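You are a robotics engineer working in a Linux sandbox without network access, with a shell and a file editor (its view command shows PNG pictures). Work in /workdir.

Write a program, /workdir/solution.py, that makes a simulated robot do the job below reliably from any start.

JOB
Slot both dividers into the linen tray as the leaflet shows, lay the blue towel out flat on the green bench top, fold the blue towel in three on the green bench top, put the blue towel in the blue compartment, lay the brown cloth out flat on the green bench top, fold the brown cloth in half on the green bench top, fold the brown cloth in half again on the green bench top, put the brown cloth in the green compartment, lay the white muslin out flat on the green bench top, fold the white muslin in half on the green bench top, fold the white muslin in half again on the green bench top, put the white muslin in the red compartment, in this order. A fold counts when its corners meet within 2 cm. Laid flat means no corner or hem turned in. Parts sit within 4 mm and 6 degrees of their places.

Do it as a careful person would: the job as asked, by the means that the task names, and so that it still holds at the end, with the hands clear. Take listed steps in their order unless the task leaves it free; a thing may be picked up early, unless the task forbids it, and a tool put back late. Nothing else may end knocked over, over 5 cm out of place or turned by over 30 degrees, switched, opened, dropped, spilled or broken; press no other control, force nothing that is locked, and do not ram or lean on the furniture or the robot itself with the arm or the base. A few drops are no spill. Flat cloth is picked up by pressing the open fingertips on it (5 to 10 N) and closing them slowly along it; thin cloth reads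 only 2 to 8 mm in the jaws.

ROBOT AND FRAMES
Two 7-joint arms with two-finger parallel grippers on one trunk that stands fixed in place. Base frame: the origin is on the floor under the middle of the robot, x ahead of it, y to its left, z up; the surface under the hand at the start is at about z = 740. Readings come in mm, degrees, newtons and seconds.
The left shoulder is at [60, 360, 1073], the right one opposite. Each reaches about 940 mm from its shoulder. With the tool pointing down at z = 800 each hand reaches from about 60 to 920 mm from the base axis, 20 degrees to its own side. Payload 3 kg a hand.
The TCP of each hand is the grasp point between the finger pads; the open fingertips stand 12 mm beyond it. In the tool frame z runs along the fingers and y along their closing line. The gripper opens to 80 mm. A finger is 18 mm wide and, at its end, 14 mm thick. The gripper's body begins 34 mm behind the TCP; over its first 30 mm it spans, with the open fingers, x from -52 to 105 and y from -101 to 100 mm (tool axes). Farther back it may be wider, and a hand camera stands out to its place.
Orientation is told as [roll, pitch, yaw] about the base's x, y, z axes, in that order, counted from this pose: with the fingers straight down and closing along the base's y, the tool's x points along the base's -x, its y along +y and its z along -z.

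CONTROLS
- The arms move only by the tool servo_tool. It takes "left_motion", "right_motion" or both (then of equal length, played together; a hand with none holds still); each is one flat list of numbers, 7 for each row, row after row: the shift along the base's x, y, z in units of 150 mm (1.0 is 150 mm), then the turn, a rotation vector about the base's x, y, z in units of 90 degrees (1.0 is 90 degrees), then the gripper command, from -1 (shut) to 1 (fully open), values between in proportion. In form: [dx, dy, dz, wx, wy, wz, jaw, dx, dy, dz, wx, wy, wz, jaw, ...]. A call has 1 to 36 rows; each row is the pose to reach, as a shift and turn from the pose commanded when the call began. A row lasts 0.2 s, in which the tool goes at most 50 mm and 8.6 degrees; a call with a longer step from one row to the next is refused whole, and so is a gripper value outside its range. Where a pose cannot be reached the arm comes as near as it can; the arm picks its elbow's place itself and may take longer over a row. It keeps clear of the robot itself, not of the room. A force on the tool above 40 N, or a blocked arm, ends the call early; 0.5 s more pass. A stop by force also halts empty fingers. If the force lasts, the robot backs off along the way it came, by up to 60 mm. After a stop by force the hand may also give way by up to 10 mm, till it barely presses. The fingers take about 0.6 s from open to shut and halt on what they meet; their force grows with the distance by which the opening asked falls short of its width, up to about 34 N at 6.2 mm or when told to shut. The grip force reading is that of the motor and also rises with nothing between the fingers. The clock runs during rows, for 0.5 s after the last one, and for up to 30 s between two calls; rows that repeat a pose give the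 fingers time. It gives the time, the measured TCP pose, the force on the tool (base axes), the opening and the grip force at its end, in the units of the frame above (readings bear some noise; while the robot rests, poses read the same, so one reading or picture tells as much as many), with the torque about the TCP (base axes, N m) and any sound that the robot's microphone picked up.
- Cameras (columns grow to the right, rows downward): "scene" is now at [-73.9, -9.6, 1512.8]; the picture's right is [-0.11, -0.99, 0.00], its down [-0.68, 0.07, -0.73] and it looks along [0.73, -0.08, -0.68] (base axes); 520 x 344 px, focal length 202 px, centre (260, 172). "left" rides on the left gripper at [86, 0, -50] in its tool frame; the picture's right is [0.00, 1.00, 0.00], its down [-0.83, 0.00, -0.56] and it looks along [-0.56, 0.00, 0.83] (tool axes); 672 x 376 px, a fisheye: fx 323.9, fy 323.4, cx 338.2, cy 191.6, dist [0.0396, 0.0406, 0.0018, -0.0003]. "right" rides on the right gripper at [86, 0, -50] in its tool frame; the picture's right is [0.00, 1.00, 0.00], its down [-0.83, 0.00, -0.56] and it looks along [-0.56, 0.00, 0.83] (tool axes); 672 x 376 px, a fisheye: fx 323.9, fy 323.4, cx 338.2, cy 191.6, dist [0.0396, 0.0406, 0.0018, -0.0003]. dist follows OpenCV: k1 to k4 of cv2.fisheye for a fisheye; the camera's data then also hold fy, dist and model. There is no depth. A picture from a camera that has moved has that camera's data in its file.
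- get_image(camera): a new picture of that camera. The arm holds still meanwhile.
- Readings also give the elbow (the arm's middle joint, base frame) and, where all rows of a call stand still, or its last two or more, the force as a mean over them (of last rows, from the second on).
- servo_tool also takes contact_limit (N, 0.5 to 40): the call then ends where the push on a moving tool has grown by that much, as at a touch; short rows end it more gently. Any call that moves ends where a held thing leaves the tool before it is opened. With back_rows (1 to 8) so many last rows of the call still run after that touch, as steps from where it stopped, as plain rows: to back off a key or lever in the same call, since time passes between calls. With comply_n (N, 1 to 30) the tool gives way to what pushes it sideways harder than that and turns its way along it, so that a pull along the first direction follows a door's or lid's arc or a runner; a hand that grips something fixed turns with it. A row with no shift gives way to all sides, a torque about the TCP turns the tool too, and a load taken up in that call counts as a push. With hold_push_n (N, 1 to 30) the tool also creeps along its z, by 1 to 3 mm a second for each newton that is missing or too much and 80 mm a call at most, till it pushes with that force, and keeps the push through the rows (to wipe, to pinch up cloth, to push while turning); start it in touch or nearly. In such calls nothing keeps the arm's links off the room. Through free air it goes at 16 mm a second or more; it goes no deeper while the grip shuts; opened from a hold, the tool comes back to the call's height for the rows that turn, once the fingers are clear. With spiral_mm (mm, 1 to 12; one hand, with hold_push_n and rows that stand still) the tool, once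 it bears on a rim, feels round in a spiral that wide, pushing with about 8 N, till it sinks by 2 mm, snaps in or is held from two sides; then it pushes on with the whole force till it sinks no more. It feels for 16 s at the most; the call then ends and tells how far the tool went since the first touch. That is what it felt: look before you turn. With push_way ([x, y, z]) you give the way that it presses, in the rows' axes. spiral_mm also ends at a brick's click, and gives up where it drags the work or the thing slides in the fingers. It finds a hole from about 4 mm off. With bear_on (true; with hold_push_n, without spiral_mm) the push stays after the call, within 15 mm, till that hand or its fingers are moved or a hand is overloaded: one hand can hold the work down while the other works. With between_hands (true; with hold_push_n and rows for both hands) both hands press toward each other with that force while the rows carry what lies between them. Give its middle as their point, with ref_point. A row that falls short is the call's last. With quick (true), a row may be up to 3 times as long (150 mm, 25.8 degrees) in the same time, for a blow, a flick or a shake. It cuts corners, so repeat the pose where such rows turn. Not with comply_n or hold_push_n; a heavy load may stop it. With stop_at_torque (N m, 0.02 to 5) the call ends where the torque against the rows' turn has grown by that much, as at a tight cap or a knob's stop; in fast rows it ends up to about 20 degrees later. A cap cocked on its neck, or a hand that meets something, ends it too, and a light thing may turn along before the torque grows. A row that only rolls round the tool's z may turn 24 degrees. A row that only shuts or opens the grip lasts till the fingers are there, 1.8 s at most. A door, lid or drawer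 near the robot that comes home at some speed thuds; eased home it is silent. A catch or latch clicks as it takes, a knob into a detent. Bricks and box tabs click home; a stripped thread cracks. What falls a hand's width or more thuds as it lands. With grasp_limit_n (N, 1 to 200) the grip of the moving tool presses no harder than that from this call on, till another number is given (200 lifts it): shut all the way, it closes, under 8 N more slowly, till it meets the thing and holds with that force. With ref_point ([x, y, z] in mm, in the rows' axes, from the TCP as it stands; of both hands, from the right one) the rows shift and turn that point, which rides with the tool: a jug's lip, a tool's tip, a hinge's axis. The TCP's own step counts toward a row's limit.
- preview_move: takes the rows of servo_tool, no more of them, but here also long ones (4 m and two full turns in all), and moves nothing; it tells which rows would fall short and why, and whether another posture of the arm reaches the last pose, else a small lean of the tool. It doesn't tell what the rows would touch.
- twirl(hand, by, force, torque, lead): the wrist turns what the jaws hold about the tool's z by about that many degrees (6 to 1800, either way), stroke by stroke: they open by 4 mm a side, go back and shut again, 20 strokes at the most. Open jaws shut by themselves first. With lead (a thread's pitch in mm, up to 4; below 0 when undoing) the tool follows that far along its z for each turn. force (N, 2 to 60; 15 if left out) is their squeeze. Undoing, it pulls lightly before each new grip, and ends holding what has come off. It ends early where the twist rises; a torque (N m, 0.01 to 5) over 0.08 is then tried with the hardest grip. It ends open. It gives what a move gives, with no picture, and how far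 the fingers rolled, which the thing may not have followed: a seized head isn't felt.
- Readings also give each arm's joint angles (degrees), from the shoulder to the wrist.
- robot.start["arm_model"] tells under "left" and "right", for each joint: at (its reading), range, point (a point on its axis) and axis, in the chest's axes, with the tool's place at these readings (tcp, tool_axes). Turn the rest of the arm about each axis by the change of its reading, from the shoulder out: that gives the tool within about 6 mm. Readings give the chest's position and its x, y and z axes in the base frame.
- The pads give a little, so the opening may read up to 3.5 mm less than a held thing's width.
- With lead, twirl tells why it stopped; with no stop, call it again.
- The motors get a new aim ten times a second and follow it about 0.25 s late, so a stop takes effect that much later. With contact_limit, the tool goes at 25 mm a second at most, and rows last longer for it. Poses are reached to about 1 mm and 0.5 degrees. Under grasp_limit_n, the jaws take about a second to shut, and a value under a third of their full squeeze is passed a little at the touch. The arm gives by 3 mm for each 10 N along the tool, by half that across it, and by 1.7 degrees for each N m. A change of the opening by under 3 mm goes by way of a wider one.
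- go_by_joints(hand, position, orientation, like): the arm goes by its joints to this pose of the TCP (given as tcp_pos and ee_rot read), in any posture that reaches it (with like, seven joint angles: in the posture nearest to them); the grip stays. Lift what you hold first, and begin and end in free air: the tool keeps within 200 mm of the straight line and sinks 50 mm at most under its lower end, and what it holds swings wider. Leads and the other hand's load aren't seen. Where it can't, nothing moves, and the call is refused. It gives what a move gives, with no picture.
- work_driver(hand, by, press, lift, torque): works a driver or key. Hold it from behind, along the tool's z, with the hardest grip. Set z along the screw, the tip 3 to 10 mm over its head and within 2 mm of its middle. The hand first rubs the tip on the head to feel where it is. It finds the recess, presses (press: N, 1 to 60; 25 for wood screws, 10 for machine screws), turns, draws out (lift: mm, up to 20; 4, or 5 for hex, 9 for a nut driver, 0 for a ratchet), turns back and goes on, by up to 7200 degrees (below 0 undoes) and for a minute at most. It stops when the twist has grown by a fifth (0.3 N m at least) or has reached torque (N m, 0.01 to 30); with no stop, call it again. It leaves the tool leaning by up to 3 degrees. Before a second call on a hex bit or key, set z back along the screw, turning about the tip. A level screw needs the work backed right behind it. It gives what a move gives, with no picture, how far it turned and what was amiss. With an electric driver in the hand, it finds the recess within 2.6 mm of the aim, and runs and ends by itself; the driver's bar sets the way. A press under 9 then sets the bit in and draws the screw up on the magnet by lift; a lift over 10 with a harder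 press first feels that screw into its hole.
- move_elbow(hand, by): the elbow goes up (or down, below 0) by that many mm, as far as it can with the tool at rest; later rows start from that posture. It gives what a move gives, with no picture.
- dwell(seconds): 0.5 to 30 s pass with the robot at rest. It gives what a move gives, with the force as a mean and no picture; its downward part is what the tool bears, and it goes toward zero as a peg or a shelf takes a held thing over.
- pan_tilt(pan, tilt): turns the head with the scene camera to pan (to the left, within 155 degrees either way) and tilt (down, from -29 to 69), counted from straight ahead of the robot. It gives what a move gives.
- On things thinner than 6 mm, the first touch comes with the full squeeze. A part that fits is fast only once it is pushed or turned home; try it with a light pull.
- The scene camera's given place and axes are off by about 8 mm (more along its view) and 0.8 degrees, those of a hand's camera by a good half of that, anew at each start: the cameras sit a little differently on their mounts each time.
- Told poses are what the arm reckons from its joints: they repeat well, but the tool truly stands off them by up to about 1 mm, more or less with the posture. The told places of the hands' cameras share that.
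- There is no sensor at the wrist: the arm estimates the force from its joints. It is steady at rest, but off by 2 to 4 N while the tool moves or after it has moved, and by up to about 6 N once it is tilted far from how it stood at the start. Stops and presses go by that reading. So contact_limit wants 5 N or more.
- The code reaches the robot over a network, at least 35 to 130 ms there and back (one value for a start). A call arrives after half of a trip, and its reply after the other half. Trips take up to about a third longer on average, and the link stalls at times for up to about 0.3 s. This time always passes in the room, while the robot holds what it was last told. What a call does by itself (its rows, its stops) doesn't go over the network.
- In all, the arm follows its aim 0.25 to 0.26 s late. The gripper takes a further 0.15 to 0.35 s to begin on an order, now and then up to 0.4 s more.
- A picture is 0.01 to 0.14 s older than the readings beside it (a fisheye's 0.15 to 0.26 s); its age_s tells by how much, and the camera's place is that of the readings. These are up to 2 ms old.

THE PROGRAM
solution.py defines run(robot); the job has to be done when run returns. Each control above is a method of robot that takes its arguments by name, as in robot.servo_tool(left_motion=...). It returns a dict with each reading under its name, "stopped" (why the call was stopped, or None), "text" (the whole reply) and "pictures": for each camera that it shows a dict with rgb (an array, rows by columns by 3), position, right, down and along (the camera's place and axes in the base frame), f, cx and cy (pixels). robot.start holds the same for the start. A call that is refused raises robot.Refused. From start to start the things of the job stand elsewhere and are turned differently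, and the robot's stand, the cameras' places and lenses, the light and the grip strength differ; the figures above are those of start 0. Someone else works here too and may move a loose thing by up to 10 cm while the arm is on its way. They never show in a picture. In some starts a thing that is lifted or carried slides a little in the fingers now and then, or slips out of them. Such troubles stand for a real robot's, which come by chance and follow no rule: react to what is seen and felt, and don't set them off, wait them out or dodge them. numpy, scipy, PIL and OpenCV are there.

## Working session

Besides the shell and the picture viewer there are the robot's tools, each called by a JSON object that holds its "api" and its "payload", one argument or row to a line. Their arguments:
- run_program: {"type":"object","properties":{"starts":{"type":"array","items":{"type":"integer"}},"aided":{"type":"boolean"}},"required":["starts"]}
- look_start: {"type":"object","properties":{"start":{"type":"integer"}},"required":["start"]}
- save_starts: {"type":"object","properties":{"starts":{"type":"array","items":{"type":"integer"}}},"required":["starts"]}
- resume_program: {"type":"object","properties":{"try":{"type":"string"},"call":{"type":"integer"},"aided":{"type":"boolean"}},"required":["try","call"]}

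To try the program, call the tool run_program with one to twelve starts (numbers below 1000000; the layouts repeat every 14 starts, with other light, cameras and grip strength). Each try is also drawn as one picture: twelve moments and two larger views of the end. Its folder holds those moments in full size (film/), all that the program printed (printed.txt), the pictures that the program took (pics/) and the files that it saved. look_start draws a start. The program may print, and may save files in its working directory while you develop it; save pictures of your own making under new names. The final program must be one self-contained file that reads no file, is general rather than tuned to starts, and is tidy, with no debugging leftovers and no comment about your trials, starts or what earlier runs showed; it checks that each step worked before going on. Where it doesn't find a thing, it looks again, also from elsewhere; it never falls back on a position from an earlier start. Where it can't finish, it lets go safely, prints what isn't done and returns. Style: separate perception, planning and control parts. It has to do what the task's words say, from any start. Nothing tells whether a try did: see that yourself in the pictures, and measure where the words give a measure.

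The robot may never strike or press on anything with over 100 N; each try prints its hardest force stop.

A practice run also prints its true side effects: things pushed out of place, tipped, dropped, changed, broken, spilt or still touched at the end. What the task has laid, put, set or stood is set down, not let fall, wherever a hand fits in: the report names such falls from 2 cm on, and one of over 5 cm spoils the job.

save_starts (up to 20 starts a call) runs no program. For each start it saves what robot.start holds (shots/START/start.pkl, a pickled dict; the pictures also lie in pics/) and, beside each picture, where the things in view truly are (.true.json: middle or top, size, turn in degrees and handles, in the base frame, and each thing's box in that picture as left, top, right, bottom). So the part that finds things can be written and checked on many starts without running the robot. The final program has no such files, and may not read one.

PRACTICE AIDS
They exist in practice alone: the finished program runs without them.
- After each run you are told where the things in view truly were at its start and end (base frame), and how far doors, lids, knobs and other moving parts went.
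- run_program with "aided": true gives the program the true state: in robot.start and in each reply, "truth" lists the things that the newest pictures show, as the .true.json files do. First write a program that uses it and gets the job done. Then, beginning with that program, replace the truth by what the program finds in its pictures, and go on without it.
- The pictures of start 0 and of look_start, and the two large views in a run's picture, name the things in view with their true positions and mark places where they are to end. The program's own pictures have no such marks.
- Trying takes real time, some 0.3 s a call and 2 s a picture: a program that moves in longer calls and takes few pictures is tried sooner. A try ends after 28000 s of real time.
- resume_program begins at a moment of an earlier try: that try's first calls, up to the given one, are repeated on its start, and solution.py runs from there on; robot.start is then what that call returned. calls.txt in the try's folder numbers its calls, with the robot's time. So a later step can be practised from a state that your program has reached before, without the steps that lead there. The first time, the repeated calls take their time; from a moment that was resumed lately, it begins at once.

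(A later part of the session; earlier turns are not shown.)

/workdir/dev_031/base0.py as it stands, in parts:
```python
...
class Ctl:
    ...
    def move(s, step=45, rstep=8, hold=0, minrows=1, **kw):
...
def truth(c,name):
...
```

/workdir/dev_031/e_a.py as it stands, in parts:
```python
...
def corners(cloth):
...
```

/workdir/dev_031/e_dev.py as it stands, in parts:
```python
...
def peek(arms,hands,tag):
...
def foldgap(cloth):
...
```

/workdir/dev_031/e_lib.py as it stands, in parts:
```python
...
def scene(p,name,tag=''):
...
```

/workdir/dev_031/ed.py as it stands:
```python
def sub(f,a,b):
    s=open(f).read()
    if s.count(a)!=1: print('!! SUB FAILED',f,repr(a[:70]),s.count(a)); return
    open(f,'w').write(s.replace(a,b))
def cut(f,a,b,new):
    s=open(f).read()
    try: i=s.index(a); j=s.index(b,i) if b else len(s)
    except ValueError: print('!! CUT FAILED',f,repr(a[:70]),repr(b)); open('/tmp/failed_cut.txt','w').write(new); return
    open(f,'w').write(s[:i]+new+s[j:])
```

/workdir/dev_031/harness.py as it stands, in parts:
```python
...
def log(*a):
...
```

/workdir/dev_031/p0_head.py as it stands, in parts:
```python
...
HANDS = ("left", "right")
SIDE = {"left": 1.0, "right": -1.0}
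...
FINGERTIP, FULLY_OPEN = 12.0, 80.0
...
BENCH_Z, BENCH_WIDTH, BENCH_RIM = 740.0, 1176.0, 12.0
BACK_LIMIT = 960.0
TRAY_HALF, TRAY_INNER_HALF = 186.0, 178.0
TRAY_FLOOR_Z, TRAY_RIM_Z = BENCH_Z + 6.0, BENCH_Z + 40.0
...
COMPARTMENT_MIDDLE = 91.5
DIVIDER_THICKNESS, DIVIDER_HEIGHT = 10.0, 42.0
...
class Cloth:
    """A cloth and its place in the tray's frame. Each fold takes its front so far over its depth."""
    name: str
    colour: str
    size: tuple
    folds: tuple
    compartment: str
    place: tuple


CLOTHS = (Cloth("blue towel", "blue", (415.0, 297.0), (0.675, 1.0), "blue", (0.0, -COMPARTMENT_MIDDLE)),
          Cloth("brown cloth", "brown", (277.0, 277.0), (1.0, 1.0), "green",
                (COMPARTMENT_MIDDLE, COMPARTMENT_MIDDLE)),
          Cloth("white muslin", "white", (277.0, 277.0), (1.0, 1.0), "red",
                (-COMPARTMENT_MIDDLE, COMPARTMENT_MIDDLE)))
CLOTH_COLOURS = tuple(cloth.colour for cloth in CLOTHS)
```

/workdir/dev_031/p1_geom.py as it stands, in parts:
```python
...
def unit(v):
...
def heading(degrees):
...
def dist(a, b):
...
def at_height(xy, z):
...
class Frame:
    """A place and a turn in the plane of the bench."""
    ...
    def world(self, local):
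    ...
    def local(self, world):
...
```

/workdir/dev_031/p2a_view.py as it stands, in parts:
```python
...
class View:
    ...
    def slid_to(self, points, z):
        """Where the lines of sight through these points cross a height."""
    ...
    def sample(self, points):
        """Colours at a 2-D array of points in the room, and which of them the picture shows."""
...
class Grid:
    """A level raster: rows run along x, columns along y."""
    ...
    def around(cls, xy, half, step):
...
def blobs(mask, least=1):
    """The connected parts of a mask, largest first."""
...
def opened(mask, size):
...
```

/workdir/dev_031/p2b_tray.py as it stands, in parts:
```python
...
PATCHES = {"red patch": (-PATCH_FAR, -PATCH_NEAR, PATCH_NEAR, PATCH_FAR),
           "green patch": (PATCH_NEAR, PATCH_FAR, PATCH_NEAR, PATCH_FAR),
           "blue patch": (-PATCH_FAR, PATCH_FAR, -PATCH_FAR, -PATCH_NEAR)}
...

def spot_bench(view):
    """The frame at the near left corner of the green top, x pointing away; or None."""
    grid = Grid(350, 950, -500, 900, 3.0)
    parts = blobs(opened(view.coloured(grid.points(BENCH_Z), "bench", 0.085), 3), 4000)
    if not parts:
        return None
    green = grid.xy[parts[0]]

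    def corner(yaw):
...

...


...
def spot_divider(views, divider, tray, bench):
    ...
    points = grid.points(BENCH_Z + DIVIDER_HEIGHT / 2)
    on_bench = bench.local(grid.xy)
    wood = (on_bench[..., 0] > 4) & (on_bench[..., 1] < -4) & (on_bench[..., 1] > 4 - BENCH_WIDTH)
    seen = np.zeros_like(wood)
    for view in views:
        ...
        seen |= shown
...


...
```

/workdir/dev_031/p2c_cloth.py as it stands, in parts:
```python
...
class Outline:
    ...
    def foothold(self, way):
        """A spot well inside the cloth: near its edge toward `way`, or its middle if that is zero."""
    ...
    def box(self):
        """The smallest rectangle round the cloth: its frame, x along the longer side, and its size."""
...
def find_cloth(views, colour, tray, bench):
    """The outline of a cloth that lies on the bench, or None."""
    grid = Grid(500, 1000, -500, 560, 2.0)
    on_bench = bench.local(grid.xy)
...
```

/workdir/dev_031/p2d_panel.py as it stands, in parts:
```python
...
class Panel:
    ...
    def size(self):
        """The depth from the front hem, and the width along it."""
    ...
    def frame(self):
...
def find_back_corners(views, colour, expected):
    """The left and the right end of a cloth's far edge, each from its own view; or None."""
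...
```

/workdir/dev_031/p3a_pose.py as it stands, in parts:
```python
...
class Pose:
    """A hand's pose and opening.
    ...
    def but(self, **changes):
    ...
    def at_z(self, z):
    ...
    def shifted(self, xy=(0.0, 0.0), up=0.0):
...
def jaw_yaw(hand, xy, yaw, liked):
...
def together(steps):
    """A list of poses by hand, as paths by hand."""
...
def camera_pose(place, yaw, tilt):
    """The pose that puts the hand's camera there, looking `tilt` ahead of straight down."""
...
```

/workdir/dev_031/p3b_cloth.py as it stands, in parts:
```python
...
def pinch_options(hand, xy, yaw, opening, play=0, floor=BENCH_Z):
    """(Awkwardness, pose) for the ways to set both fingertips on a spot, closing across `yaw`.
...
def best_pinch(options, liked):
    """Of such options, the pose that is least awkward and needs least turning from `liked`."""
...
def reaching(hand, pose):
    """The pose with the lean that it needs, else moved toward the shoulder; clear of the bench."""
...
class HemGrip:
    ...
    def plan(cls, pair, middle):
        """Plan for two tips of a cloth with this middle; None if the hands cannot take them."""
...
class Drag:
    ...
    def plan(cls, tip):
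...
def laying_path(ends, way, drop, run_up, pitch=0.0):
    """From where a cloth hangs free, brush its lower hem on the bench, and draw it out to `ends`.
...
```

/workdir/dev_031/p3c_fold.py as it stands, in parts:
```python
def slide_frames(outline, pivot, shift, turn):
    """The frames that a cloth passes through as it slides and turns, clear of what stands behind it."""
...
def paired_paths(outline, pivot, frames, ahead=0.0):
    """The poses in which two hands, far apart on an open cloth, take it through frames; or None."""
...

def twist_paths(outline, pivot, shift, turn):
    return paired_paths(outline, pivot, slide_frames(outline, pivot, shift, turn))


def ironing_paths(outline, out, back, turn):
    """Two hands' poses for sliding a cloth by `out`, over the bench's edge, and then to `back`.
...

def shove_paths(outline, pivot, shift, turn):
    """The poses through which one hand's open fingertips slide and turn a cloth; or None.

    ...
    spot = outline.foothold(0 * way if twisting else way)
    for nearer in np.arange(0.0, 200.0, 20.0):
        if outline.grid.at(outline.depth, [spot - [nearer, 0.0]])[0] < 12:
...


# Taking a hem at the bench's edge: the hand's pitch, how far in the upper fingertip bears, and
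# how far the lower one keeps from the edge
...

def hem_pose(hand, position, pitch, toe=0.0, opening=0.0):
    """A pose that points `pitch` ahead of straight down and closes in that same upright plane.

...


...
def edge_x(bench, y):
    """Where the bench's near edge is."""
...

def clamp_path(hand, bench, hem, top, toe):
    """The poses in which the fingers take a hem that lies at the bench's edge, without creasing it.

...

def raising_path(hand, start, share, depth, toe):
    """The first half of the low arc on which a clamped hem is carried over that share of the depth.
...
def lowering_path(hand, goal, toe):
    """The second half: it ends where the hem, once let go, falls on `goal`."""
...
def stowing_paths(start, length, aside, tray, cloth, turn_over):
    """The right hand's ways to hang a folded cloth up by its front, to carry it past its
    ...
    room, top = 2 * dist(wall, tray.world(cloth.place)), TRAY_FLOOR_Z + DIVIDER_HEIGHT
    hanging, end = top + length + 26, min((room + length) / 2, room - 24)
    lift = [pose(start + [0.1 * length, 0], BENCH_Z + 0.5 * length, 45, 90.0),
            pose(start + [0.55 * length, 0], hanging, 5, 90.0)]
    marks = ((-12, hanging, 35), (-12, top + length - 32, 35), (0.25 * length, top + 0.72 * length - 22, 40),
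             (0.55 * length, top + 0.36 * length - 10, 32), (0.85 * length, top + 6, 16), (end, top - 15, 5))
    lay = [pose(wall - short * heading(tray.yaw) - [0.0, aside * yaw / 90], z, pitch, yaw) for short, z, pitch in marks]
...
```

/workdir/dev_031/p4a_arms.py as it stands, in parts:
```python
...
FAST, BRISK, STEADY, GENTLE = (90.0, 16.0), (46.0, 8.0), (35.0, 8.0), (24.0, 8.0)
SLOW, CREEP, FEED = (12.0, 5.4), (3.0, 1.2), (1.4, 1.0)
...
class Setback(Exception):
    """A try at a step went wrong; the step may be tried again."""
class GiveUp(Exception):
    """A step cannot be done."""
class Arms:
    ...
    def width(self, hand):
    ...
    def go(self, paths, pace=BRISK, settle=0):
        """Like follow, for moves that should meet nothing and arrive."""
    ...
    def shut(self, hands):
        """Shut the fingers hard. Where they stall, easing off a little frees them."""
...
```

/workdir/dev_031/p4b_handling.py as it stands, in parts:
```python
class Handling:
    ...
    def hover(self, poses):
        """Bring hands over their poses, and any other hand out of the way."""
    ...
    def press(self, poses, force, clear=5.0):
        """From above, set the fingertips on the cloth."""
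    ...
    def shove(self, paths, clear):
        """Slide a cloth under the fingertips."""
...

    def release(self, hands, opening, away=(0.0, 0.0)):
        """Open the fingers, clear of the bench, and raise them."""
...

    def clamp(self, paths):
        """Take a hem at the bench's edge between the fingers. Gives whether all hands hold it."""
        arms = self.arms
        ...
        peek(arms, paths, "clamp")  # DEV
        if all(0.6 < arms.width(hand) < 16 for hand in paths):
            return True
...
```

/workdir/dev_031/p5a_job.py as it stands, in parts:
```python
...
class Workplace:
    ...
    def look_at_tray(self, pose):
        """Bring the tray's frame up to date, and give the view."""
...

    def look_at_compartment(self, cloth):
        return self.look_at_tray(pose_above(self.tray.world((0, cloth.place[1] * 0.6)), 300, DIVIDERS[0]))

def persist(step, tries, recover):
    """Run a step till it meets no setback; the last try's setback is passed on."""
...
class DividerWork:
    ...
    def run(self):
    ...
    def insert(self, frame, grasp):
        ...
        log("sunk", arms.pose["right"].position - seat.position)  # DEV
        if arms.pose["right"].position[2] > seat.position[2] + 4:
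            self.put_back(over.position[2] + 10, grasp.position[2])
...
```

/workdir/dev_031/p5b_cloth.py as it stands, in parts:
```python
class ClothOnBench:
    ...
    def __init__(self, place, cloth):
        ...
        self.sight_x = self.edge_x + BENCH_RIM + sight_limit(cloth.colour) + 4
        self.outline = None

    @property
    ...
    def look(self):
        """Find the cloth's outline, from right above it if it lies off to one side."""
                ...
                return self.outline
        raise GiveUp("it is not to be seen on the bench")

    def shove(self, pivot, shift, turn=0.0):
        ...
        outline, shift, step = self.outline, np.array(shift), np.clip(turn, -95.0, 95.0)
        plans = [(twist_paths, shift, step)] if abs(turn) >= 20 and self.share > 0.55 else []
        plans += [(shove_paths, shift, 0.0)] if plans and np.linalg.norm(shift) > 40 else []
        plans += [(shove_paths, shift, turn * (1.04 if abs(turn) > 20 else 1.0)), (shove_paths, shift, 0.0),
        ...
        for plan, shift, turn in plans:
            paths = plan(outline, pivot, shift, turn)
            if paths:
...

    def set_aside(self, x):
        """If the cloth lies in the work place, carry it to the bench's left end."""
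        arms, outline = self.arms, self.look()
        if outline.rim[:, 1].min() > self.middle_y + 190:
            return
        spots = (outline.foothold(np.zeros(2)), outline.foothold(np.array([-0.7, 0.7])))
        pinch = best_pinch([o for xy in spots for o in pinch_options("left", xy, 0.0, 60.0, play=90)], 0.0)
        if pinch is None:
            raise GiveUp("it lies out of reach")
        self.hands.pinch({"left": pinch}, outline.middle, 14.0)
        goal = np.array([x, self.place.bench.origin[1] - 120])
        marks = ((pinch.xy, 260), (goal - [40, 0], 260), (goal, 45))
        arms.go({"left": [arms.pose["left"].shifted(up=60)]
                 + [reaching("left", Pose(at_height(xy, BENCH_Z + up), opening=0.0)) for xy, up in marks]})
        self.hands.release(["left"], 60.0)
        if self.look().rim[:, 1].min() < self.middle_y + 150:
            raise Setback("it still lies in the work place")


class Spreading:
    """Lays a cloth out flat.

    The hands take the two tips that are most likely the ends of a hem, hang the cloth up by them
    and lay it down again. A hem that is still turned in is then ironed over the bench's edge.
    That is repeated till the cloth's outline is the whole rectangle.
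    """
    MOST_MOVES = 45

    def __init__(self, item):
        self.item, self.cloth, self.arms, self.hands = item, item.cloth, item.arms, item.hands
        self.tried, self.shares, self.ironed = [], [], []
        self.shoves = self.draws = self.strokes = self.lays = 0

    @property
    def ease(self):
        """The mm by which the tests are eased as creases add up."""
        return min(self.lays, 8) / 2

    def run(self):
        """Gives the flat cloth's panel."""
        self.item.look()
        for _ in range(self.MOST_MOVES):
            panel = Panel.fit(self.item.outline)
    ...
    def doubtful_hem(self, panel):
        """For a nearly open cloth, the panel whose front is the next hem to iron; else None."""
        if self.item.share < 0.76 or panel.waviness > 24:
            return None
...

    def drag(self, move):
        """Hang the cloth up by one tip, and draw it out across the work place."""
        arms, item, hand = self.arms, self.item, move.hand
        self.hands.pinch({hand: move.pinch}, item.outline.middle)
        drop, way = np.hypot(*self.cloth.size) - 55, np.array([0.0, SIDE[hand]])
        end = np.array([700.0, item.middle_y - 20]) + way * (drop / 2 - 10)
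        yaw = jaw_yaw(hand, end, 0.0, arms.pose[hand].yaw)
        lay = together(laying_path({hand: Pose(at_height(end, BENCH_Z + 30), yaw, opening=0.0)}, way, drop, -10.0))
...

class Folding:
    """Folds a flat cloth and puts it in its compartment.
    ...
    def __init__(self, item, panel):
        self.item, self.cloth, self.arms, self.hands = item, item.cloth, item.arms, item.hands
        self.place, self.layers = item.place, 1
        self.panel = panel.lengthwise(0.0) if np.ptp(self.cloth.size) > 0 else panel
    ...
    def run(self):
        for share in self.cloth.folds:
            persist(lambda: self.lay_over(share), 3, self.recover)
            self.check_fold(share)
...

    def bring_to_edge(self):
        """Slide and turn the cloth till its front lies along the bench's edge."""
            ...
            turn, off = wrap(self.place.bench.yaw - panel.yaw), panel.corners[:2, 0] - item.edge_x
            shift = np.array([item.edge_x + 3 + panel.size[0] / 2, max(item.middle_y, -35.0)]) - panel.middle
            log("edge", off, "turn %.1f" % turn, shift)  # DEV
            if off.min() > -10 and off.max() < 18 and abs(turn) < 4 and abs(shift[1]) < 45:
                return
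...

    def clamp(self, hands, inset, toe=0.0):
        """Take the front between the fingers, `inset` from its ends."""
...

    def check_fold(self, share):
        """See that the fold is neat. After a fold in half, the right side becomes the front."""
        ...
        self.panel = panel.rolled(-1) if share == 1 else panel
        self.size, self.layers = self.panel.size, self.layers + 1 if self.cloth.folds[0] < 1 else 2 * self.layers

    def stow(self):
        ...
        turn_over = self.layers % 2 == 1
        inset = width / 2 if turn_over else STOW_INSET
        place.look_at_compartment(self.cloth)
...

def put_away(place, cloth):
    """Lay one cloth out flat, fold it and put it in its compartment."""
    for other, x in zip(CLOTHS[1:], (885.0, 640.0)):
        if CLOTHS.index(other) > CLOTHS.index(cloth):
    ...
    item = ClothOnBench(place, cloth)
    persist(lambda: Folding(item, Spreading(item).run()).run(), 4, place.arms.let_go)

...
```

View /workdir/v/m.png

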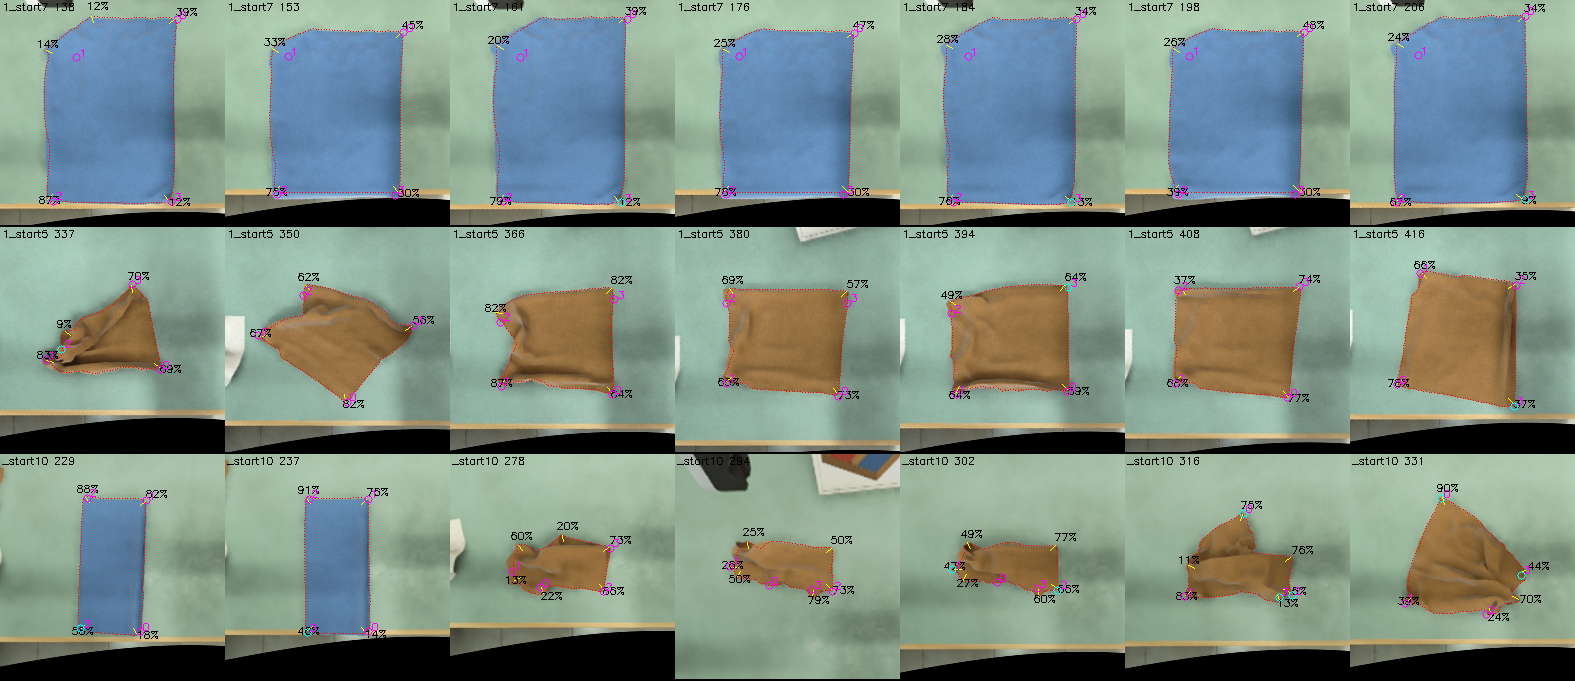

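```bash
cd /workdir; grep -E "entered|sunk|fine|SETBACK" runs/031_start{9,10}/log.txt | cut -c1-200 | head -24; grep -hE "sunk" runs/03[01]_start*/log.txt | sed 's/.*sunk//' | tr '\n' ' '; echo; grep -B2 -E "STOP" runs/031_start*/log.txt | grep -E "STOP" | grep -v "as much as was asked" | cut -c1-260; sed -n '/\] fine/,/SETBACK/p' runs/031_start9/log.txt | head -14 | cut -c1-170
```

```text
runs/031_start9/log.txt:[ 26    28s w   56] fine Frame(origin=array([ 742.1, -234.4]), yaw=np.float64(-2.477707480204067)) {'centre': [749.0, -235.0, 761.0], 'yaw': -92.0, 'tilt': 0}
runs/031_start9/log.txt:[ 31    46s w   78] entered [0.3 0.5 0. ]
runs/031_start9/log.txt:[ 32    47s w   81] sunk [ 2.8  0.8 13.7]
runs/031_start9/log.txt:[ 34    52s w   91] SETBACK the long divider did not find its slots
runs/031_start9/log.txt:[ 45    66s w  112] fine Frame(origin=array([ 778.5, -234.4]), yaw=np.float64(-2.689625756971654)) {'centre': [778.0, -235.0, 761.0], 'yaw': -93.0, 'tilt': 0}
runs/031_start9/log.txt:[ 50    83s w  137] entered [ 0.1 -0.1  0. ]
runs/031_start9/log.txt:[ 51    85s w  139] sunk [ 3.6 -0.3  0.2]
runs/031_start9/log.txt:[ 63   102s w  162] fine Frame(origin=array([ 855.9, -101.2]), yaw=np.float64(66.79670907398095)) {'centre': [856.0, -101.0, 761.0], 'yaw': -23.0, 'tilt': 0}
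runs/031_start9/log.txt:[ 68   120s w  187] entered [-0.2 -0.3 -0.6]
runs/031_start9/log.txt:[ 69   122s w  191] sunk [ 1.3 -3.   0. ]
runs/031_start10/log.txt:[ 26    27s w   59] fine Frame(origin=array([ 737.2, -345. ]), yaw=np.float64(2.912255861408937)) {'centre': [739.0, -344.0, 761.0], 'yaw': -87.0, 'tilt': 0}
runs/031_start10/log.txt:[ 31    46s w   87] entered [-0.2 -0.2 -0.3]
runs/031_start10/log.txt:[ 32    48s w   90] sunk [ 2.7 -0.   0.4]
runs/031_start10/log.txt:[ 44    65s w  114] fine Frame(origin=array([ 907., -209.]), yaw=np.float64(-80.76692981656791)) {'centre': [907.0, -209.0, 761.0], 'yaw': 9.0, 'tilt': 0}
runs/031_start10/log.txt:[ 49    82s w  134] entered [-0.4 -0.1  0.4]
runs/031_start10/log.txt:[ 50    84s w  138] sunk [ 0.4 -1.9  4.2]
runs/031_start10/log.txt:[ 52    90s w  150] SETBACK the short divider did not find its slots
runs/031_start10/log.txt:[ 63   102s w  168] fine Frame(origin=array([ 736.7, -344.9]), yaw=np.float64(2.875768609323505)) {'centre': [738.0, -345.0, 761.0], 'yaw': -87.0, 'tilt': 0}
runs/031_start10/log.txt:[ 69   123s w  197] entered [-0.3 -0.4  0.3]
runs/031_start10/log.txt:[ 70   125s w  199] sunk [ 0.1 -2.4 -0.3]
 [ 3.2  0.1 19.7]  [ 3.4 -0.3  0.1]  [ 0.1 -3.1  2.5]  [ 3.   0.5 -0.4]  [ 0.2 -2.9  1.4]  [ 3.7  0.3 -0.1]  [ 0.6 -2.8 -1.2]  [ 3.2 -0.1  0.2]  [ 0.6 -3.4 -0.7]  [ 2.5 -0.7  0.1]  [ 0.6 -2.2  0.8]  [4.1 0.  0.4]  [ 0.2 -2.9 -0.9]  [2.5 0.1 0.2]  [ 0.1 -1.5  2.7]  [ 3.5  0.3 -0.8]  [ 0.3 -2.4  0.5]  [ 3.5  0.2 -0.2]  [ 0.5 -2.7 -0.5]  [ 3.8 -0.3 -0.2]  [ 0.5 -2.3  0. ]  [ 3.1 -0.2  0.1]  [ 2.  -5.5 28.8]  [ 0.2 -2.9 -0.1]  [ 2.8  1.  14.3]  [2.9 0.  0.4]  [-0.3 -3.  -0.5]  [4.4 0.5 0.2]  [ 0.7 -2.4  2.5]  [ 2.8 -0.   0.4]  [ 0.7 -2.6  0.8]  [ 2.7 -0.   0.4]  [ 0.4 -1.9  4.2]  [ 0.1 -2.4 -0.3]  [ 3.8 -0.2  0.2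]  [ 0.6 -3.7  0. ]  [3.3 0.2 0.1]  [ 0.5 -3.6  0.3]  [ 3.1 -1.  -0.3]  [-0.1 -0.9 16.3]  [3.3 0.4 0. ]  [ 0.2 -3.   4.5]  [ 3.9  0.3 -0.1]  [ 0.3 -3.1  0.1]  [ 3.5 -0.4  0.6]  [ 0.5 -3.7 -0.4]  [ 3.   0.9 -0.2]  [ 0.5 -3.4  0.8]  [3.5 0.  0.3]  [ 0.4 -3.8  2.3]  [ 2.8  0.8 13.7]  [ 3.6 -0.3  0.2]  [ 1.3 -3.   0. ] 
runs/031_start1/log.txt:   . 395  687.7 2  r[514.9 -21.7 756. ][-55.   0.  90.] F[ 0.  2. -0.] w1.3 g45 STOP stopped in row 2 (right hand): the held thing left the tool; the commanded pose is now the measured one
runs/031_start1/log.txt:   . 454  786.9 1  l[827.1 106.4 754.4][  0. -10. -73.] F[-1. -0.  1.] w3.1 g17 r[ 753.9 -141.6  753.2][-1.  0. 89.] F[0. 0. 2.] w14.3 g0 STOP stopped in row 1 (left hand): the force on the tool passed its limit at 40 N (the readings ar
runs/031_start10/log.txt:   . 307  543.8 1  l[697.8  31.9 755.1][  1.   0. -90.] F[-2. -1.  2.] w2.0 g44 r[ 665.7 -129.9  755.3][-0. -0. 58.] F[-1.  1.  2.] w2.5 g44 STOP stopped in row 1 (right hand): the held thing left the tool; the commanded pose is now th
runs/031_start2/log.txt:   . 461  793.6 1  l[687.2  62.  752.2][   0.    0. -101.] F[-0.  1.  2.] w2.0 g41 r[ 768.8 -122.7  754.5][  0.   0. 110.] F[0. 1. 2.] w9.0 g0 STOP stopped in row 1 (left hand): the force on the tool passed its limit at 40 N (the readin
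runs/031_start3/log.txt:   .  49   74.5 35 {'contact_limit': 14} r[ 760.4 -433.3  839.7][-0. -3. 90.] F[ 0. -0. -0.] w0.0 g26 STOP stopped in row 1 (right hand): the held thing left the tool; the commanded pose is now the measured one
runs/031_start4/log.txt:   .  68  110.2 14  r[ 765.7 -443.   838.2][ -1.  -2. 114.] F[-2.  0. -0.] w0.0 g30 STOP stopped in row 12 (right hand): the held thing left the tool; the commanded pose is now the measured one
runs/031_start8/log.txt:   . 247  412.1 1  l[739.6 -60.3 755.1][  -0.   -8. -100.] F[ 0. -2.  3.] w30.2 g0 r[ 659.3 -170.1  752.5][-0.  0. 67.] F[-1.  1.  1.] w42.9 g0 STOP stopped in row 1 (right hand): the force on the tool passed its limit at 40 N (the read
[ 26    28s w   56] fine Frame(origin=array([ 742.1, -234.4]), yaw=np.float64(-2.477707480204067)) {'centre': [749.0, -235.0, 761.0], 'yaw': -92.0, 'tilt': 0}
   .  27   31.3 9 {'quick': True} l[ 569.3  539.9 1127.8][ 0. 16.  0.] F[ 0.  1. -1.] w80.0 g0 r[ 714.4 -232.9  823. ][  0.   0. 178.] F[ 1.  0. -1.] w42.0 g0 
   .  28   34.1 4 {'contact_limit': 15} r[ 714.8 -233.5  772.9][  0.  -0. 178.] F[1. 2. 1.] w42.0 g0 
   .  29   35.5 1  r[ 714.8 -233.6  773. ][  0.  -0. 178.] F[1. 1. 2.] w9.7 g31 
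   .  30   38.1 9  r[ 724.4 -475.2  836.3][ -0.  -3. 180.] F[ 1.  1. -2.] w9.7 g31 
   .  31   45.7 35 {'contact_limit': 14} r[ 731.2 -474.4  798. ][  -0.   -0. -180.] F[ 1.  0. -0.] w9.7 g31 
[ 31    46s w   78] entered [0.3 0.5 0. ]
   .  32   46.9 3 {'contact_limit': 8} r[ 730.7 -474.1  792.7][  -0.   -0. -180.] F[ 1. -1.  1.] w9.7 g31 STOP stopped in row 2 (right hand): the force on the tool change
[ 32    47s w   81] sunk [ 2.8  0.8 13.7]
   .  33   49.5 9  r[ 742.2 -234.3  801. ][  0.   0. 178.] F[-0.  0. -2.] w9.7 g31 
   .  34   51.5 3 {'contact_limit': 18} r[ 742.9 -234.4  772.7][  0.  -0. 177.] F[-2. -1. 12.] w9.7 g31 
[ 34    52s w   91] SETBACK the long divider did not find its slots
[ 45    66s w  112] fine Frame(origin=array([ 778.5, -234.4]), yaw=np.float64(-2.689625756971654)) {'centre': [778.0, -235.0, 761.0], 'yaw': -93.0, 'tilt': 0}
   .  46   68.5 9 {'quick': True} l[ 569.4  540.1 1130.3][ 0. 16.  0.] F[ 0.  1. -1.] w80.0 g0 r[ 751.3 -232.6  822.5][  0.   0. 177.] F[0. 1. 1.] w41.8 g0 
```

```bash
cd /workdir/dev; cat > /tmp/x.py <<'E'
from ed import *
# ---- cloth table: folds with allowances
sub('p0_head.py','''    """A cloth and its place in the tray's frame. Each fold takes its front so far over its depth."""''',
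'''    """A cloth and its place in the tray's frame.

    Each fold takes its front over a share of its depth, and some mm on for what the crease takes up.
    """''')
sub('p0_head.py','''CLOTHS = (Cloth("blue towel", "blue", (415.0, 297.0), (0.675, 1.0), "blue", (0.0, -COMPARTMENT_MIDDLE)),
          Cloth("brown cloth", "brown", (277.0, 277.0), (1.0, 1.0), "green",
                (COMPARTMENT_MIDDLE, COMPARTMENT_MIDDLE)),
          Cloth("white muslin", "white", (277.0, 277.0), (1.0, 1.0), "red",
                (-COMPARTMENT_MIDDLE, COMPARTMENT_MIDDLE)))''',
'''IN_THREE, IN_QUARTERS = ((2 / 3, 1.0), (1.0, -10.0)), ((1.0, 7.0), (1.0, 0.0))
CLOTHS = (Cloth("blue towel", "blue", (415.0, 297.0), IN_THREE, "blue patch", (0.0, -COMPARTMENT_MIDDLE)),
          Cloth("brown cloth", "brown", (277.0, 277.0), IN_QUARTERS, "green patch",
                (COMPARTMENT_MIDDLE, COMPARTMENT_MIDDLE)),
          Cloth("white muslin", "white", (277.0, 277.0), IN_QUARTERS, "red patch",
                (-COMPARTMENT_MIDDLE, COMPARTMENT_MIDDLE)))''')
sub('p0_head.py','    compartment: str\n','    patch: str\n')
# ---- tray floor in sight
sub('p2b_tray.py','''def spot_bench(view):''','''def floor_in_sight(view, grid, tray):
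    """For each floor patch and for the bench round the tray, where no wall hides it from a view."""
    points = grid.points(TRAY_FLOOR_Z)
    ends = tray.local(np.array([view.slid_to(points, z) for z in (BENCH_Z, TRAY_FLOOR_Z + DIVIDER_HEIGHT)]))
    floors = {name: np.all((ends > (x0, y0)) & (ends < (x1, y1)), axis=(0, -1))
              for name, (x0, x1, y0, y1) in PATCHES.items()}
    floors["bench"] = np.all(np.abs(ends) > TRAY_HALF + 4, axis=0).any(axis=-1)
    shown = view.sample(points)[1]
    return {name: floor & shown for name, floor in floors.items()}


def on_green_top(bench, xy):
    ahead, left = np.moveaxis(bench.local(xy), -1, 0)
    return (ahead > 4) & (left < -4) & (left > 4 - BENCH_WIDTH)


def spot_bench(view):''')
sub('p2b_tray.py','''    on_bench = bench.local(grid.xy)
    wood = (on_bench[..., 0] > 4) & (on_bench[..., 1] < -4) & (on_bench[..., 1] > 4 - BENCH_WIDTH)
''','''    wood = on_green_top(bench, grid.xy)
''')
sub('p2c_cloth.py','grid = Grid(500, 1000, -500, 560, 2.0)','grid = Grid(500, 1060, -500, 560, 2.0)')
open('p2c_cloth.py','a').write('''

def cloth_by_floor(view, cloth, tray, bench):
    """A raster round the tray, and where the cloth's colour lies on each of the floors there."""
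    grid = Grid.around(tray.origin, TRAY_HALF + 110, 2.0)
    coloured = opened(view.coloured(grid.points(TRAY_FLOOR_Z), cloth.colour, 0.13 if cloth.colour == "white" else 0.2), 3)
    floors = floor_in_sight(view, grid, tray)
    floors["bench"] &= on_green_top(bench, grid.xy) & (grid.xy[..., 0] < BACK_LIMIT)
    return grid, {name: floor & coloured for name, floor in floors.items()}


def lies_neatly(view, cloth, size, tray, bench):
    """Whether the cloth shows nowhere but in its compartment, and there as a rectangle of this size.

    The blue towel cannot be told from its own floor.
    """
    grid, parts = cloth_by_floor(view, cloth, tray, bench)
    inside = parts.pop(cloth.patch)
    if cloth.colour != "blue":
        parts.pop("blue patch")
    astray = sum(part.sum() for part in parts.values()) * grid.step ** 2
    log("astray", astray, {k: int(v.sum() * 4) for k, v in parts.items()}, inside.sum() * 4 / np.prod(size))  # DEV
    if astray > 500 or inside.sum() * grid.step ** 2 < 0.6 * np.prod(size):
        return False
    sides = np.array(cv2.minAreaRect(grid.xy[blobs(inside)[0]].astype(np.float32))[1])
    log("neat", sides, inside.sum() * grid.step ** 2 / np.prod(sides))  # DEV
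    return cloth.colour == "blue" or inside.sum() * grid.step ** 2 > 0.87 * np.prod(sides)


def heap_spots(view, cloth, tray, bench):
    """Spots where a cloth that lies in or on the tray may be pinched, the most rumpled first."""
    grid, parts = cloth_by_floor(view, cloth, tray, bench)
    if cloth.colour != "blue":
        parts.pop("blue patch")
    depth = ndimage.distance_transform_edt(np.any(list(parts.values()), axis=0)) * grid.step
    shade = np.log(view.sample(grid.points(TRAY_FLOOR_Z))[0].sum(axis=-1) + 12)
    rumple = ndimage.gaussian_filter(ndimage.gaussian_gradient_magnitude(shade, 1.5) * (depth > 8), 5)
    merit = np.where(depth > 16, rumple * np.minimum(depth, 40), 0.0)
    peaks = (merit == ndimage.maximum_filter(merit, 21)) & (merit > 0)
    return grid.xy[peaks][np.argsort(-merit[peaks])]
''')
# ---- shoves by frames
f='p3c_fold.py'
sub(f,'''def twist_paths(outline, pivot, shift, turn):
    return paired_paths(outline, pivot, slide_frames(outline, pivot, shift, turn))


''','')
cut(f,'def shove_paths(outline, pivot, shift, turn):','    for nearer in np.arange','''def shove_paths(outline, pivot, frames):
    """The poses in which one hand's open fingertips take a cloth through frames; or None.

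    To slide the cloth they bear near its leading edge, to turn it far they bear on its middle.
    """
    turn, ways = frames[-1].yaw, [heading(outline.box()[0].yaw + 90 * k) for k in range(4)]
    twisting, way = abs(turn) >= 20, max(ways, key=lambda way: way @ (frames[-1].origin - pivot))
    spot = outline.foothold(0 * way if twisting else way)
''')
cut(f,'# Taking a hem at the bench','def hem_pose(','''# Taking a hem at the bench's edge: the hand's pitch, and how far the lower finger keeps from the edge
CLAMP_PITCH, EDGE_CLEARANCE = 55.0, 2.5
# How far in from the hem the upper fingertip bears, for folding and for carrying all layers
FOLD_BITE, STOW_BITE = 21.0, 28.0
CLAMP_SINK = 2.5


''')
cut(f,'def clamp_path(','def raising_path(','''def clamp_path(hand, bench, hem, layers, bite, toe):
    """The poses in which the fingers take a hem that lies at the bench's edge, without creasing it.

    The upper fingertip bears on the cloth and draws it over the edge, while the lower one rises
    before the edge. Gives the pose with the fingers just clear of the cloth, and the last one.
    """
    pitch = np.radians(CLAMP_PITCH)
    fingers, across = np.array([np.sin(pitch), 0, -np.cos(pitch)]), np.array([np.cos(pitch), 0, np.sin(pitch)])
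    face, top = edge_x(bench, hem[1]) - EDGE_CLEARANCE, BENCH_Z + 0.8 * (1 + layers)

    def pose(x, z, slack):
        opening = (x - face) / across[0]
        position = np.array([x, hem[1], z]) - (FINGERTIP + 0.13 * toe) * fingers - opening / 2 * across
        return hem_pose(hand, position, CLAMP_PITCH, toe, min(opening + slack, FULLY_OPEN))

    return (pose(np.clip(hem[0] + bite, face + 6, face + 41), top - CLAMP_SINK, 5 + 2.5 * CLAMP_SINK),
            pose(face, top, 0.0).shifted((-0.5, 0.0), up=1.0))


''')
sub(f,'hanging, end = top + length + 26, min((room + length) / 2, room - 24)','hanging, end = top + length + 26, (room + length) / 2 - STOW_BITE - 6')
sub(f,'''(0.25 * length, top + 0.72 * length - 22, 40),
             (0.55 * length, top + 0.36 * length - 10, 32), (0.85 * length, top + 6, 16), (end, top - 15, 5))''',
'''(0.24 * end, top + 0.72 * length - 22, 40),
             (0.53 * end, top + 0.36 * length - 10, 32), (0.81 * end, top + 6, 16), (end, top - 15, 5))''')
# ---- job
f='p5b_cloth.py'
sub(f,'''        raise GiveUp("it is not to be seen on the bench")''','''        self.outline = None
        raise Setback("it is not to be seen on the bench")''')
cut(f,'        plans = [(twist_paths, shift, step)]','        plans += [(shove_paths, shift, 0.0)] if','''        plans = [(paired_paths, shift, step)] if abs(turn) >= 20 and self.share > 0.55 else []
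''')
sub(f,'paths = plan(outline, pivot, shift, turn)','paths = plan(outline, pivot, slide_frames(outline, pivot, shift, turn))')
cut(f,'    def set_aside(self, x):','class Spreading:','''    def set_aside(self, x):
        """If the cloth lies in the work place, slide it as it lies to the bench's left end."""
        outline = self.look()
        if outline.rim[:, 1].min() > self.middle_y + 190:
            return
        middle = outline.middle
        goal = np.array([x, self.place.bench.origin[1] - 12 - (outline.rim[:, 1].max() - middle[1])])
        marks = (middle, middle + (0.8, 0.45) * (goal - middle), goal)
        paths = shove_paths(outline, middle, [Frame(xy, 0.0) for xy in marks])
        log("aside", goal, paths and {h: [(p.xy, np.linalg.norm(p.lean)) for p in path] for h, path in paths.items()})  # DEV
        if paths:
            self.hands.shove(paths, 11.0)
        else:
            self.shove(middle, 0.4 * (goal - middle))
        if self.look().rim[:, 1].min() < self.middle_y + 150:
            raise Setback("it still lies in the work place")

    def draw_out(self, hand, way, drop):
        """Hang up what one hand has pinched, and draw it out across the work place."""
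        arms, end = self.arms, np.array([700.0, self.middle_y - 20]) + way * (drop / 2 - 10)
        yaw = jaw_yaw(hand, end, 0.0, arms.pose[hand].yaw)
        lay = together(laying_path({hand: Pose(at_height(end, BENCH_Z + 30), yaw, opening=0.0)}, way, drop, -10.0))
        raised = reaching(hand, arms.pose[hand].but(lean=(0.0, 0.0)).at_z(BENCH_Z + 0.7 * drop))
        arms.go({hand: [arms.pose[hand].shifted(up=45), raised, lay[hand][0]]}, settle=2)
        arms.go({hand: lay[hand][1:]}, STEADY)
        self.hands.release([hand], 40.0, 15 * way)

    def is_clear_of_tray(self):
        try:
            return np.abs(self.place.tray.local(self.look().rim)).max(axis=1).min() > TRAY_HALF + 12
        except Setback:
            return False

    def fetch(self):
        """If the cloth has ended up in or on the tray, bring it back to the work place."""
        place = self.place
        if self.is_clear_of_tray():
            return
        spots = heap_spots(place.look_into_tray((-20.0, 40.0)), self.cloth, place.tray, place.bench)
        log("fetch", spots, truth(self.cloth.name))  # DEV
        for spot in spots[:5]:
            pinch = tray_pinch(spot, place.tray)
            if pinch and self.hands.try_pinch({"right": pinch}, 45.0):
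                return self.draw_out("right", np.array([0.0, 1.0]), self.cloth.size[1])
        raise Setback("it could not be fetched from the tray")


''')
cut(f,'    def drag(self, move):','class Folding:','''    def drag(self, move):
        self.hands.pinch({move.hand: move.pinch}, self.item.outline.middle)
        self.item.draw_out(move.hand, np.array([0.0, SIDE[move.hand]]), np.hypot(*self.cloth.size) - 55)
        self.tried = []


''')
sub(f,'if self.item.share < 0.76 or panel.waviness > 24:','if panel.waviness > np.interp(self.item.share, (0.7, 0.76, 0.84, 0.92), (0, 24, 24, 56)):')
sub(f,'''        for share in self.cloth.folds:
            persist(lambda: self.lay_over(share), 3, self.recover)''','''        for share, allowance in self.cloth.folds:
            persist(partial(self.lay_over, share, allowance), 3, self.recover)''')
sub(f,'def bring_to_edge(self):','def bring_to_edge(self, bite):')
sub(f,'''item.edge_x + 3 + panel.size[0] / 2''','''item.edge_x + 24 - bite + panel.size[0] / 2''')
sub(f,'off.max() < 18 and','off.max() < 39 - bite and')
sub(f,'off.min() > -10 and','off.min() > -12 and')
cut(f,'    def clamp(self, hands, inset, toe=0.0):','    def check_fold','''    def clamp(self, hands, inset, bite, toe=0.0, thinnest=0.6):
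        """Take the front between the fingers, `inset` from its ends."""
        self.bring_to_edge(bite)
        left, right = self.panel.corners[:2]
        along = inset * unit(right - left)
        spots = {"left": left + along, "right": right - along}
        if not self.hands.clamp({hand: clamp_path(hand, self.place.bench, spots[hand], self.layers, bite, toe)
                                 for hand in hands}, thinnest):
            raise Setback("the fingers missed its hem")
        self.thickness = min(self.arms.width(hand) for hand in hands)
        scene(self.place, self.cloth.name, "clamped")  # DEV

    def lay_over(self, share, allowance):
        """Carry the front over that share of the cloth's depth.

        On the way the hands' cameras find a wide cloth's far edge; a narrow one's lifts off the bench.
        """
        arms, (depth, width) = self.arms, self.size
        wide = width > 200
        inset, toe = (17.0, 0.0) if wide else (14.0, 14.0)
        self.clamp(HANDS, inset, FOLD_BITE, toe)
        hem = {hand: arms.pose[hand].xy - [self.PULL, 0.0] for hand in HANDS}
        arms.go({hand: [hem_pose(hand, at_height(xy, BENCH_Z + 8), CLAMP_PITCH + 10, toe)]
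                 for hand, xy in hem.items()}, SLOW)
        arms.go({hand: raising_path(hand, xy, share, depth, toe) for hand, xy in hem.items()}, GENTLE, 2)
        front = (hem["left"] + hem["right"]) / 2 + [FINGERTIP - FOLD_BITE, 0.0]
        back = Frame(front, self.panel.yaw / 2).world([[depth, width / 2], [depth, -width / 2]])
        seen = find_back_corners([self.place.eyes.view(hand) for hand in HANDS], self.cloth.colour, back)
        log("back", back.mean(axis=0), None if seen is None else seen.round(1).tolist(), truth(self.cloth.name), self.panel.yaw)  # DEV
        back = seen if wide and seen is not None else back
        goal = front + share * (back.mean(axis=0) - front) + [allowance, 0.0]
        half = dist(hem["left"], hem["right"]) / 2 * unit(back[0] - back[1])
        arms.go({hand: lowering_path(hand, goal + SIDE[hand] * half, toe) for hand in HANDS}, (20.0, 8.0))
        peek(arms, HANDS, "over"); scene(self.place, self.cloth.name, "overT")  # DEV
        self.hands.release(HANDS, 44.0)

''')
sub(f,'self.layers + 1 if self.cloth.folds[0] < 1 else 2 * self.layers','self.layers + 1 if self.cloth.folds is IN_THREE else 2 * self.layers')
sub(f,'self.place, self.layers = item.place, 1','self.place, self.layers, self.thickness = item.place, 1, 0.0')
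cut(f,'        inset = width / 2 if turn_over','def put_away','''        inset = width / 2 if turn_over else 55.0
        place.look_into_tray(self.cloth.place)
        self.clamp(["right"], inset, STOW_BITE, thinnest=0.6 if turn_over else self.thickness + 0.45)
        lift, carry, lay = stowing_paths(arms.pose["right"].xy, length, width / 2 - inset, place.tray, self.cloth, turn_over)
        arms.go({"right": lift}, GENTLE)
        arms.go({"right": carry}, STEADY, settle=3)
        scene(self.place, self.cloth.name, "hanging")  # DEV
        arms.go({"right": lay}, GENTLE)
        peek(arms, ["right"], "laid")  # DEV
        held = arms.width("right") > self.thickness - 0.9
        self.hands.release(["right"], 22.0, (-3.0, 0.0))
        view = place.look_into_tray(self.cloth.place)
        log("STOWED", truth(self.cloth.name), place.tray.world(self.cloth.place), foldgap(self.cloth))  # DEV
        if not (held and lies_neatly(view, self.cloth, self.size, place.tray, place.bench)):
            raise Setback("it does not lie neatly in its compartment")


''')
sub(f,'zip(CLOTHS[1:], (885.0, 640.0))','zip(CLOTHS[1:], (905.0, 660.0))')
sub(f,'''    persist(lambda: Folding(item, Spreading(item).run()).run(), 4, place.arms.let_go)''','''
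    def attempt():
        item.fetch()
        Folding(item, Spreading(item).run()).run()

    persist(attempt, 5, place.arms.let_go)''')
sub(f,'''        """Gives the flat cloth's panel."""
        self.item.look()
''','''        """Gives the flat cloth's panel."""
''')
sub(f,'''            pinch = tray_pinch(spot, place.tray)
            if pinch and self.hands.try_pinch({"right": pinch}, 45.0):
                return self.draw_out("right", np.array([0.0, 1.0]), self.cloth.size[1])
        raise Setback("it could not be fetched from the tray")
''','''            pinch = tray_pinch(spot, place.tray)
            if pinch and self.hands.try_pinch("right", pinch, 45.0):
                self.draw_out("right", np.array([0.0, 1.0]), self.cloth.size[1])
                break
        self.look()
''')
f='p4b_handling.py'
sub(f,'''    def release(self, hands''','''    def try_pinch(self, hand, pose, clear):
        """Pinch once, coming down slowly from that high. Gives whether the hand caught something."""
        arms = self.arms
        self.hover({hand: pose.shifted(up=clear)})
        self.press({hand: pose}, 6.0, clear)
        arms.shut([hand])
        caught = 0.8 < arms.width(hand) < 22
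        if not caught:
            self.release([hand], pose.opening)
        return caught

    def release(self, hands''')
sub(f,'''    def clamp(self, paths):
        """Take a hem at the bench's edge between the fingers. Gives whether all hands hold it."""''','''    def clamp(self, paths, thinnest):
        """Take a hem at the bench's edge between the fingers. Gives whether all hands hold enough."""''')
sub(f,'all(0.6 < arms.width(hand) < 16','all(thinnest < arms.width(hand) < 16')
open('p3c_fold.py','a').write('''

def tray_pinch(spot, tray):
    """The right hand's pose for pinching in a compartment or by the tray, along the nearest wall."""
    to_walls = np.abs(np.abs(tray.local(spot))[:, None] - [0.0, TRAY_HALF]).min(axis=1)
    options = pinch_options("right", spot, tray.yaw + 90.0 * np.argmax(-to_walls[::-1]), 44.0, floor=TRAY_FLOOR_Z)
    return best_pinch([(cost, pose) for cost, pose in options if cost < 0.35], 90.0)
''')
f='p5a_job.py'
cut(f,'    def look_at_compartment','def persist','''    def look_into_tray(self, local):
        """Like look_at_tray, from above a place in the tray's frame."""
        return self.look_at_tray(camera_pose(at_height(self.tray.world(local), BENCH_Z + 330), -90.0, 12.0))


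''')
sub(f,'seat.position[2] + 4:','seat.position[2] + 9:')
E
PYTHONPATH=. python3 /tmp/x.py && cat smoke.py | head -80
```

```text
# kinematic smoke test: no physics, the cloth is a polygon that follows the plans
import glob,sys,numpy as np,cv2,time
from scipy.spatial.transform import Rotation as R
G={'__name__':'prog'}
for f in sorted(glob.glob('/workdir/dev/p[0-9]*.py'))+['/workdir/dev/e_dev.py']: exec(compile(open(f).read(),f,'exec'),G)
globals().update({k:v for k,v in G.items() if k!='__name__'})
np.set_printoptions(precision=0,suppress=True,linewidth=200); V='-v' in sys.argv
G['log']=lambda *a:V and print(*[str(x)[:70] for x in a]); G['truth']=lambda *a:None; G['label']=lambda *a:None; G['scene']=lambda *a:None; G['foldgap']=lambda *a:None
class K:
    class Refused(Exception): pass
    def __init__(s): s.p={h:np.array([500,200*SIDE[h],1000.]) for h in HANDS}; s.r={h:R.identity() for h in HANDS}; s.w={h:80. for h in HANDS}; s.start=s.read(); s.t=0
    def read(s):
        d=dict(stopped=None,text='')
        for h in HANDS: d.update({h+'_tcp_pos':s.p[h].copy(),h+'_ee_rot':s.r[h].as_euler('xyz',degrees=True),h+'_grip_width':s.w[h],h+'_finger_force':30,h+'_ft_force':[0,0,6]})
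        return d
    def preview_move(s,**k): return dict(text='')
    def servo_tool(s,quick=False,**k):
        rows={h:np.reshape(k[h+'_motion'],(-1,7)) for h in HANDS if h+'_motion' in k}
        if 'contact_limit' in k: rows={h:m[:len(m)//2+1] for h,m in rows.items()}
        for h,m in rows.items():
            P=np.vstack([[0]*3,m[:,:3]*150]); Q=R.from_rotvec(np.vstack([[0]*3,m[:,3:6]*90]),degrees=True); f=3 if quick else 1
            assert np.linalg.norm(np.diff(P,axis=0),axis=1).max()<=50*f and np.degrees((Q[1:]*Q[:-1].inv()).magnitude()).max()<=8.6*f and len(m)<=36,'row too long'
            for p,q in zip(P[1:],Q[1:]):
                pose=Pose.from_axes(s.p[h]+p,(q*s.r[h]).as_matrix()@FINGERS_DOWN,0,0)
                if not in_reach(h,pose,-8): print('OUT OF REACH',h,pose.vector,[f.name for f in __import__('traceback').extract_stack()[-5:-2]]); break
                if underside(pose)[:,2].min()<743 and underside(pose)[np.argmin(underside(pose)[:,2]),0]>528: print('BODY LOW',h,pose.vector); break
            s.p[h]=s.p[h]+P[-1]; s.r[h]=Q[-1]*s.r[h]; s.w[h]=max(40*(m[-1,6]+1),2)
        s.t+=len(m)*.2+.6; return s.read()
S={}
def look(self):
    g=Grid(500,1000,-500,560,2.); m=np.zeros(g.xy.shape[:2],np.uint8); cv2.fillPoly(m,[np.round((S['P']-g.first)/2)[:,::-1].astype(np.int32)],1); m=(m>0)&(g.xy[...,0]>self.sight_x-4)
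    self.arms.travel({h:drawn_into_reach(h,q) for h,q in overview_poses(self.middle_y).items()}); self.outline=Outline(g,m,[m*1.,m*1.],m*100.+1); return self.outline
ClothOnBench.look=look
_sh=Handling.shove
def shove(s,paths,clear):
    _sh(s,paths,clear); p=list(paths.values())[0]; S['P']=Frame(p[-1].xy,p[-1].yaw-p[0].yaw).world(S['P']-p[0].xy)
Handling.shove=shove
_lo=Folding.lay_over
def lay_over(s,share):
    _lo(s,share); P=S['P']; x=P[:,0]; P[:,0]=np.where(x<x.mean(),x+share/2*np.ptp(x),x)-60
Folding.lay_over=lay_over; G['find_back_corners']=lambda *a:None; Eyes.view=lambda *a:None; Workplace.look_at_tray=lambda s,p:s.arms.travel({'right':drawn_into_reach('right',p)})
if 'lies_neatly' in G: G['lies_neatly']=lambda *a:True
def box(w,h,xy,yaw): return Frame(np.array(xy,float),yaw).world(np.array([(-1,1),(-1,-1),(1,-1),(1,1)])*[w/2,h/2])
for off in (0,100,-50):
  for c in CLOTHS:
    k=K(); p=Workplace(k); p.tray=Frame(np.array([760.,-575+off]),1.); p.bench=Frame(np.array([540.,393+off]),0.); item=ClothOnBench(p,c)
    for cut in (30,110):
        S['P']=box(c.size[1]-cut,c.size[0],(730,item.middle_y),3); Spreading.MOST_MOVES=5
        try: Spreading(item).run()
        except GiveUp: pass
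    t=k.t; S['P']=box(c.size[1]-2,c.size[0]-2,(730,item.middle_y),3); Folding(item,Spreading(item).run()).run(); p.arms.withdraw(); print(off,c.name,'ok',round(k.t-t))
```

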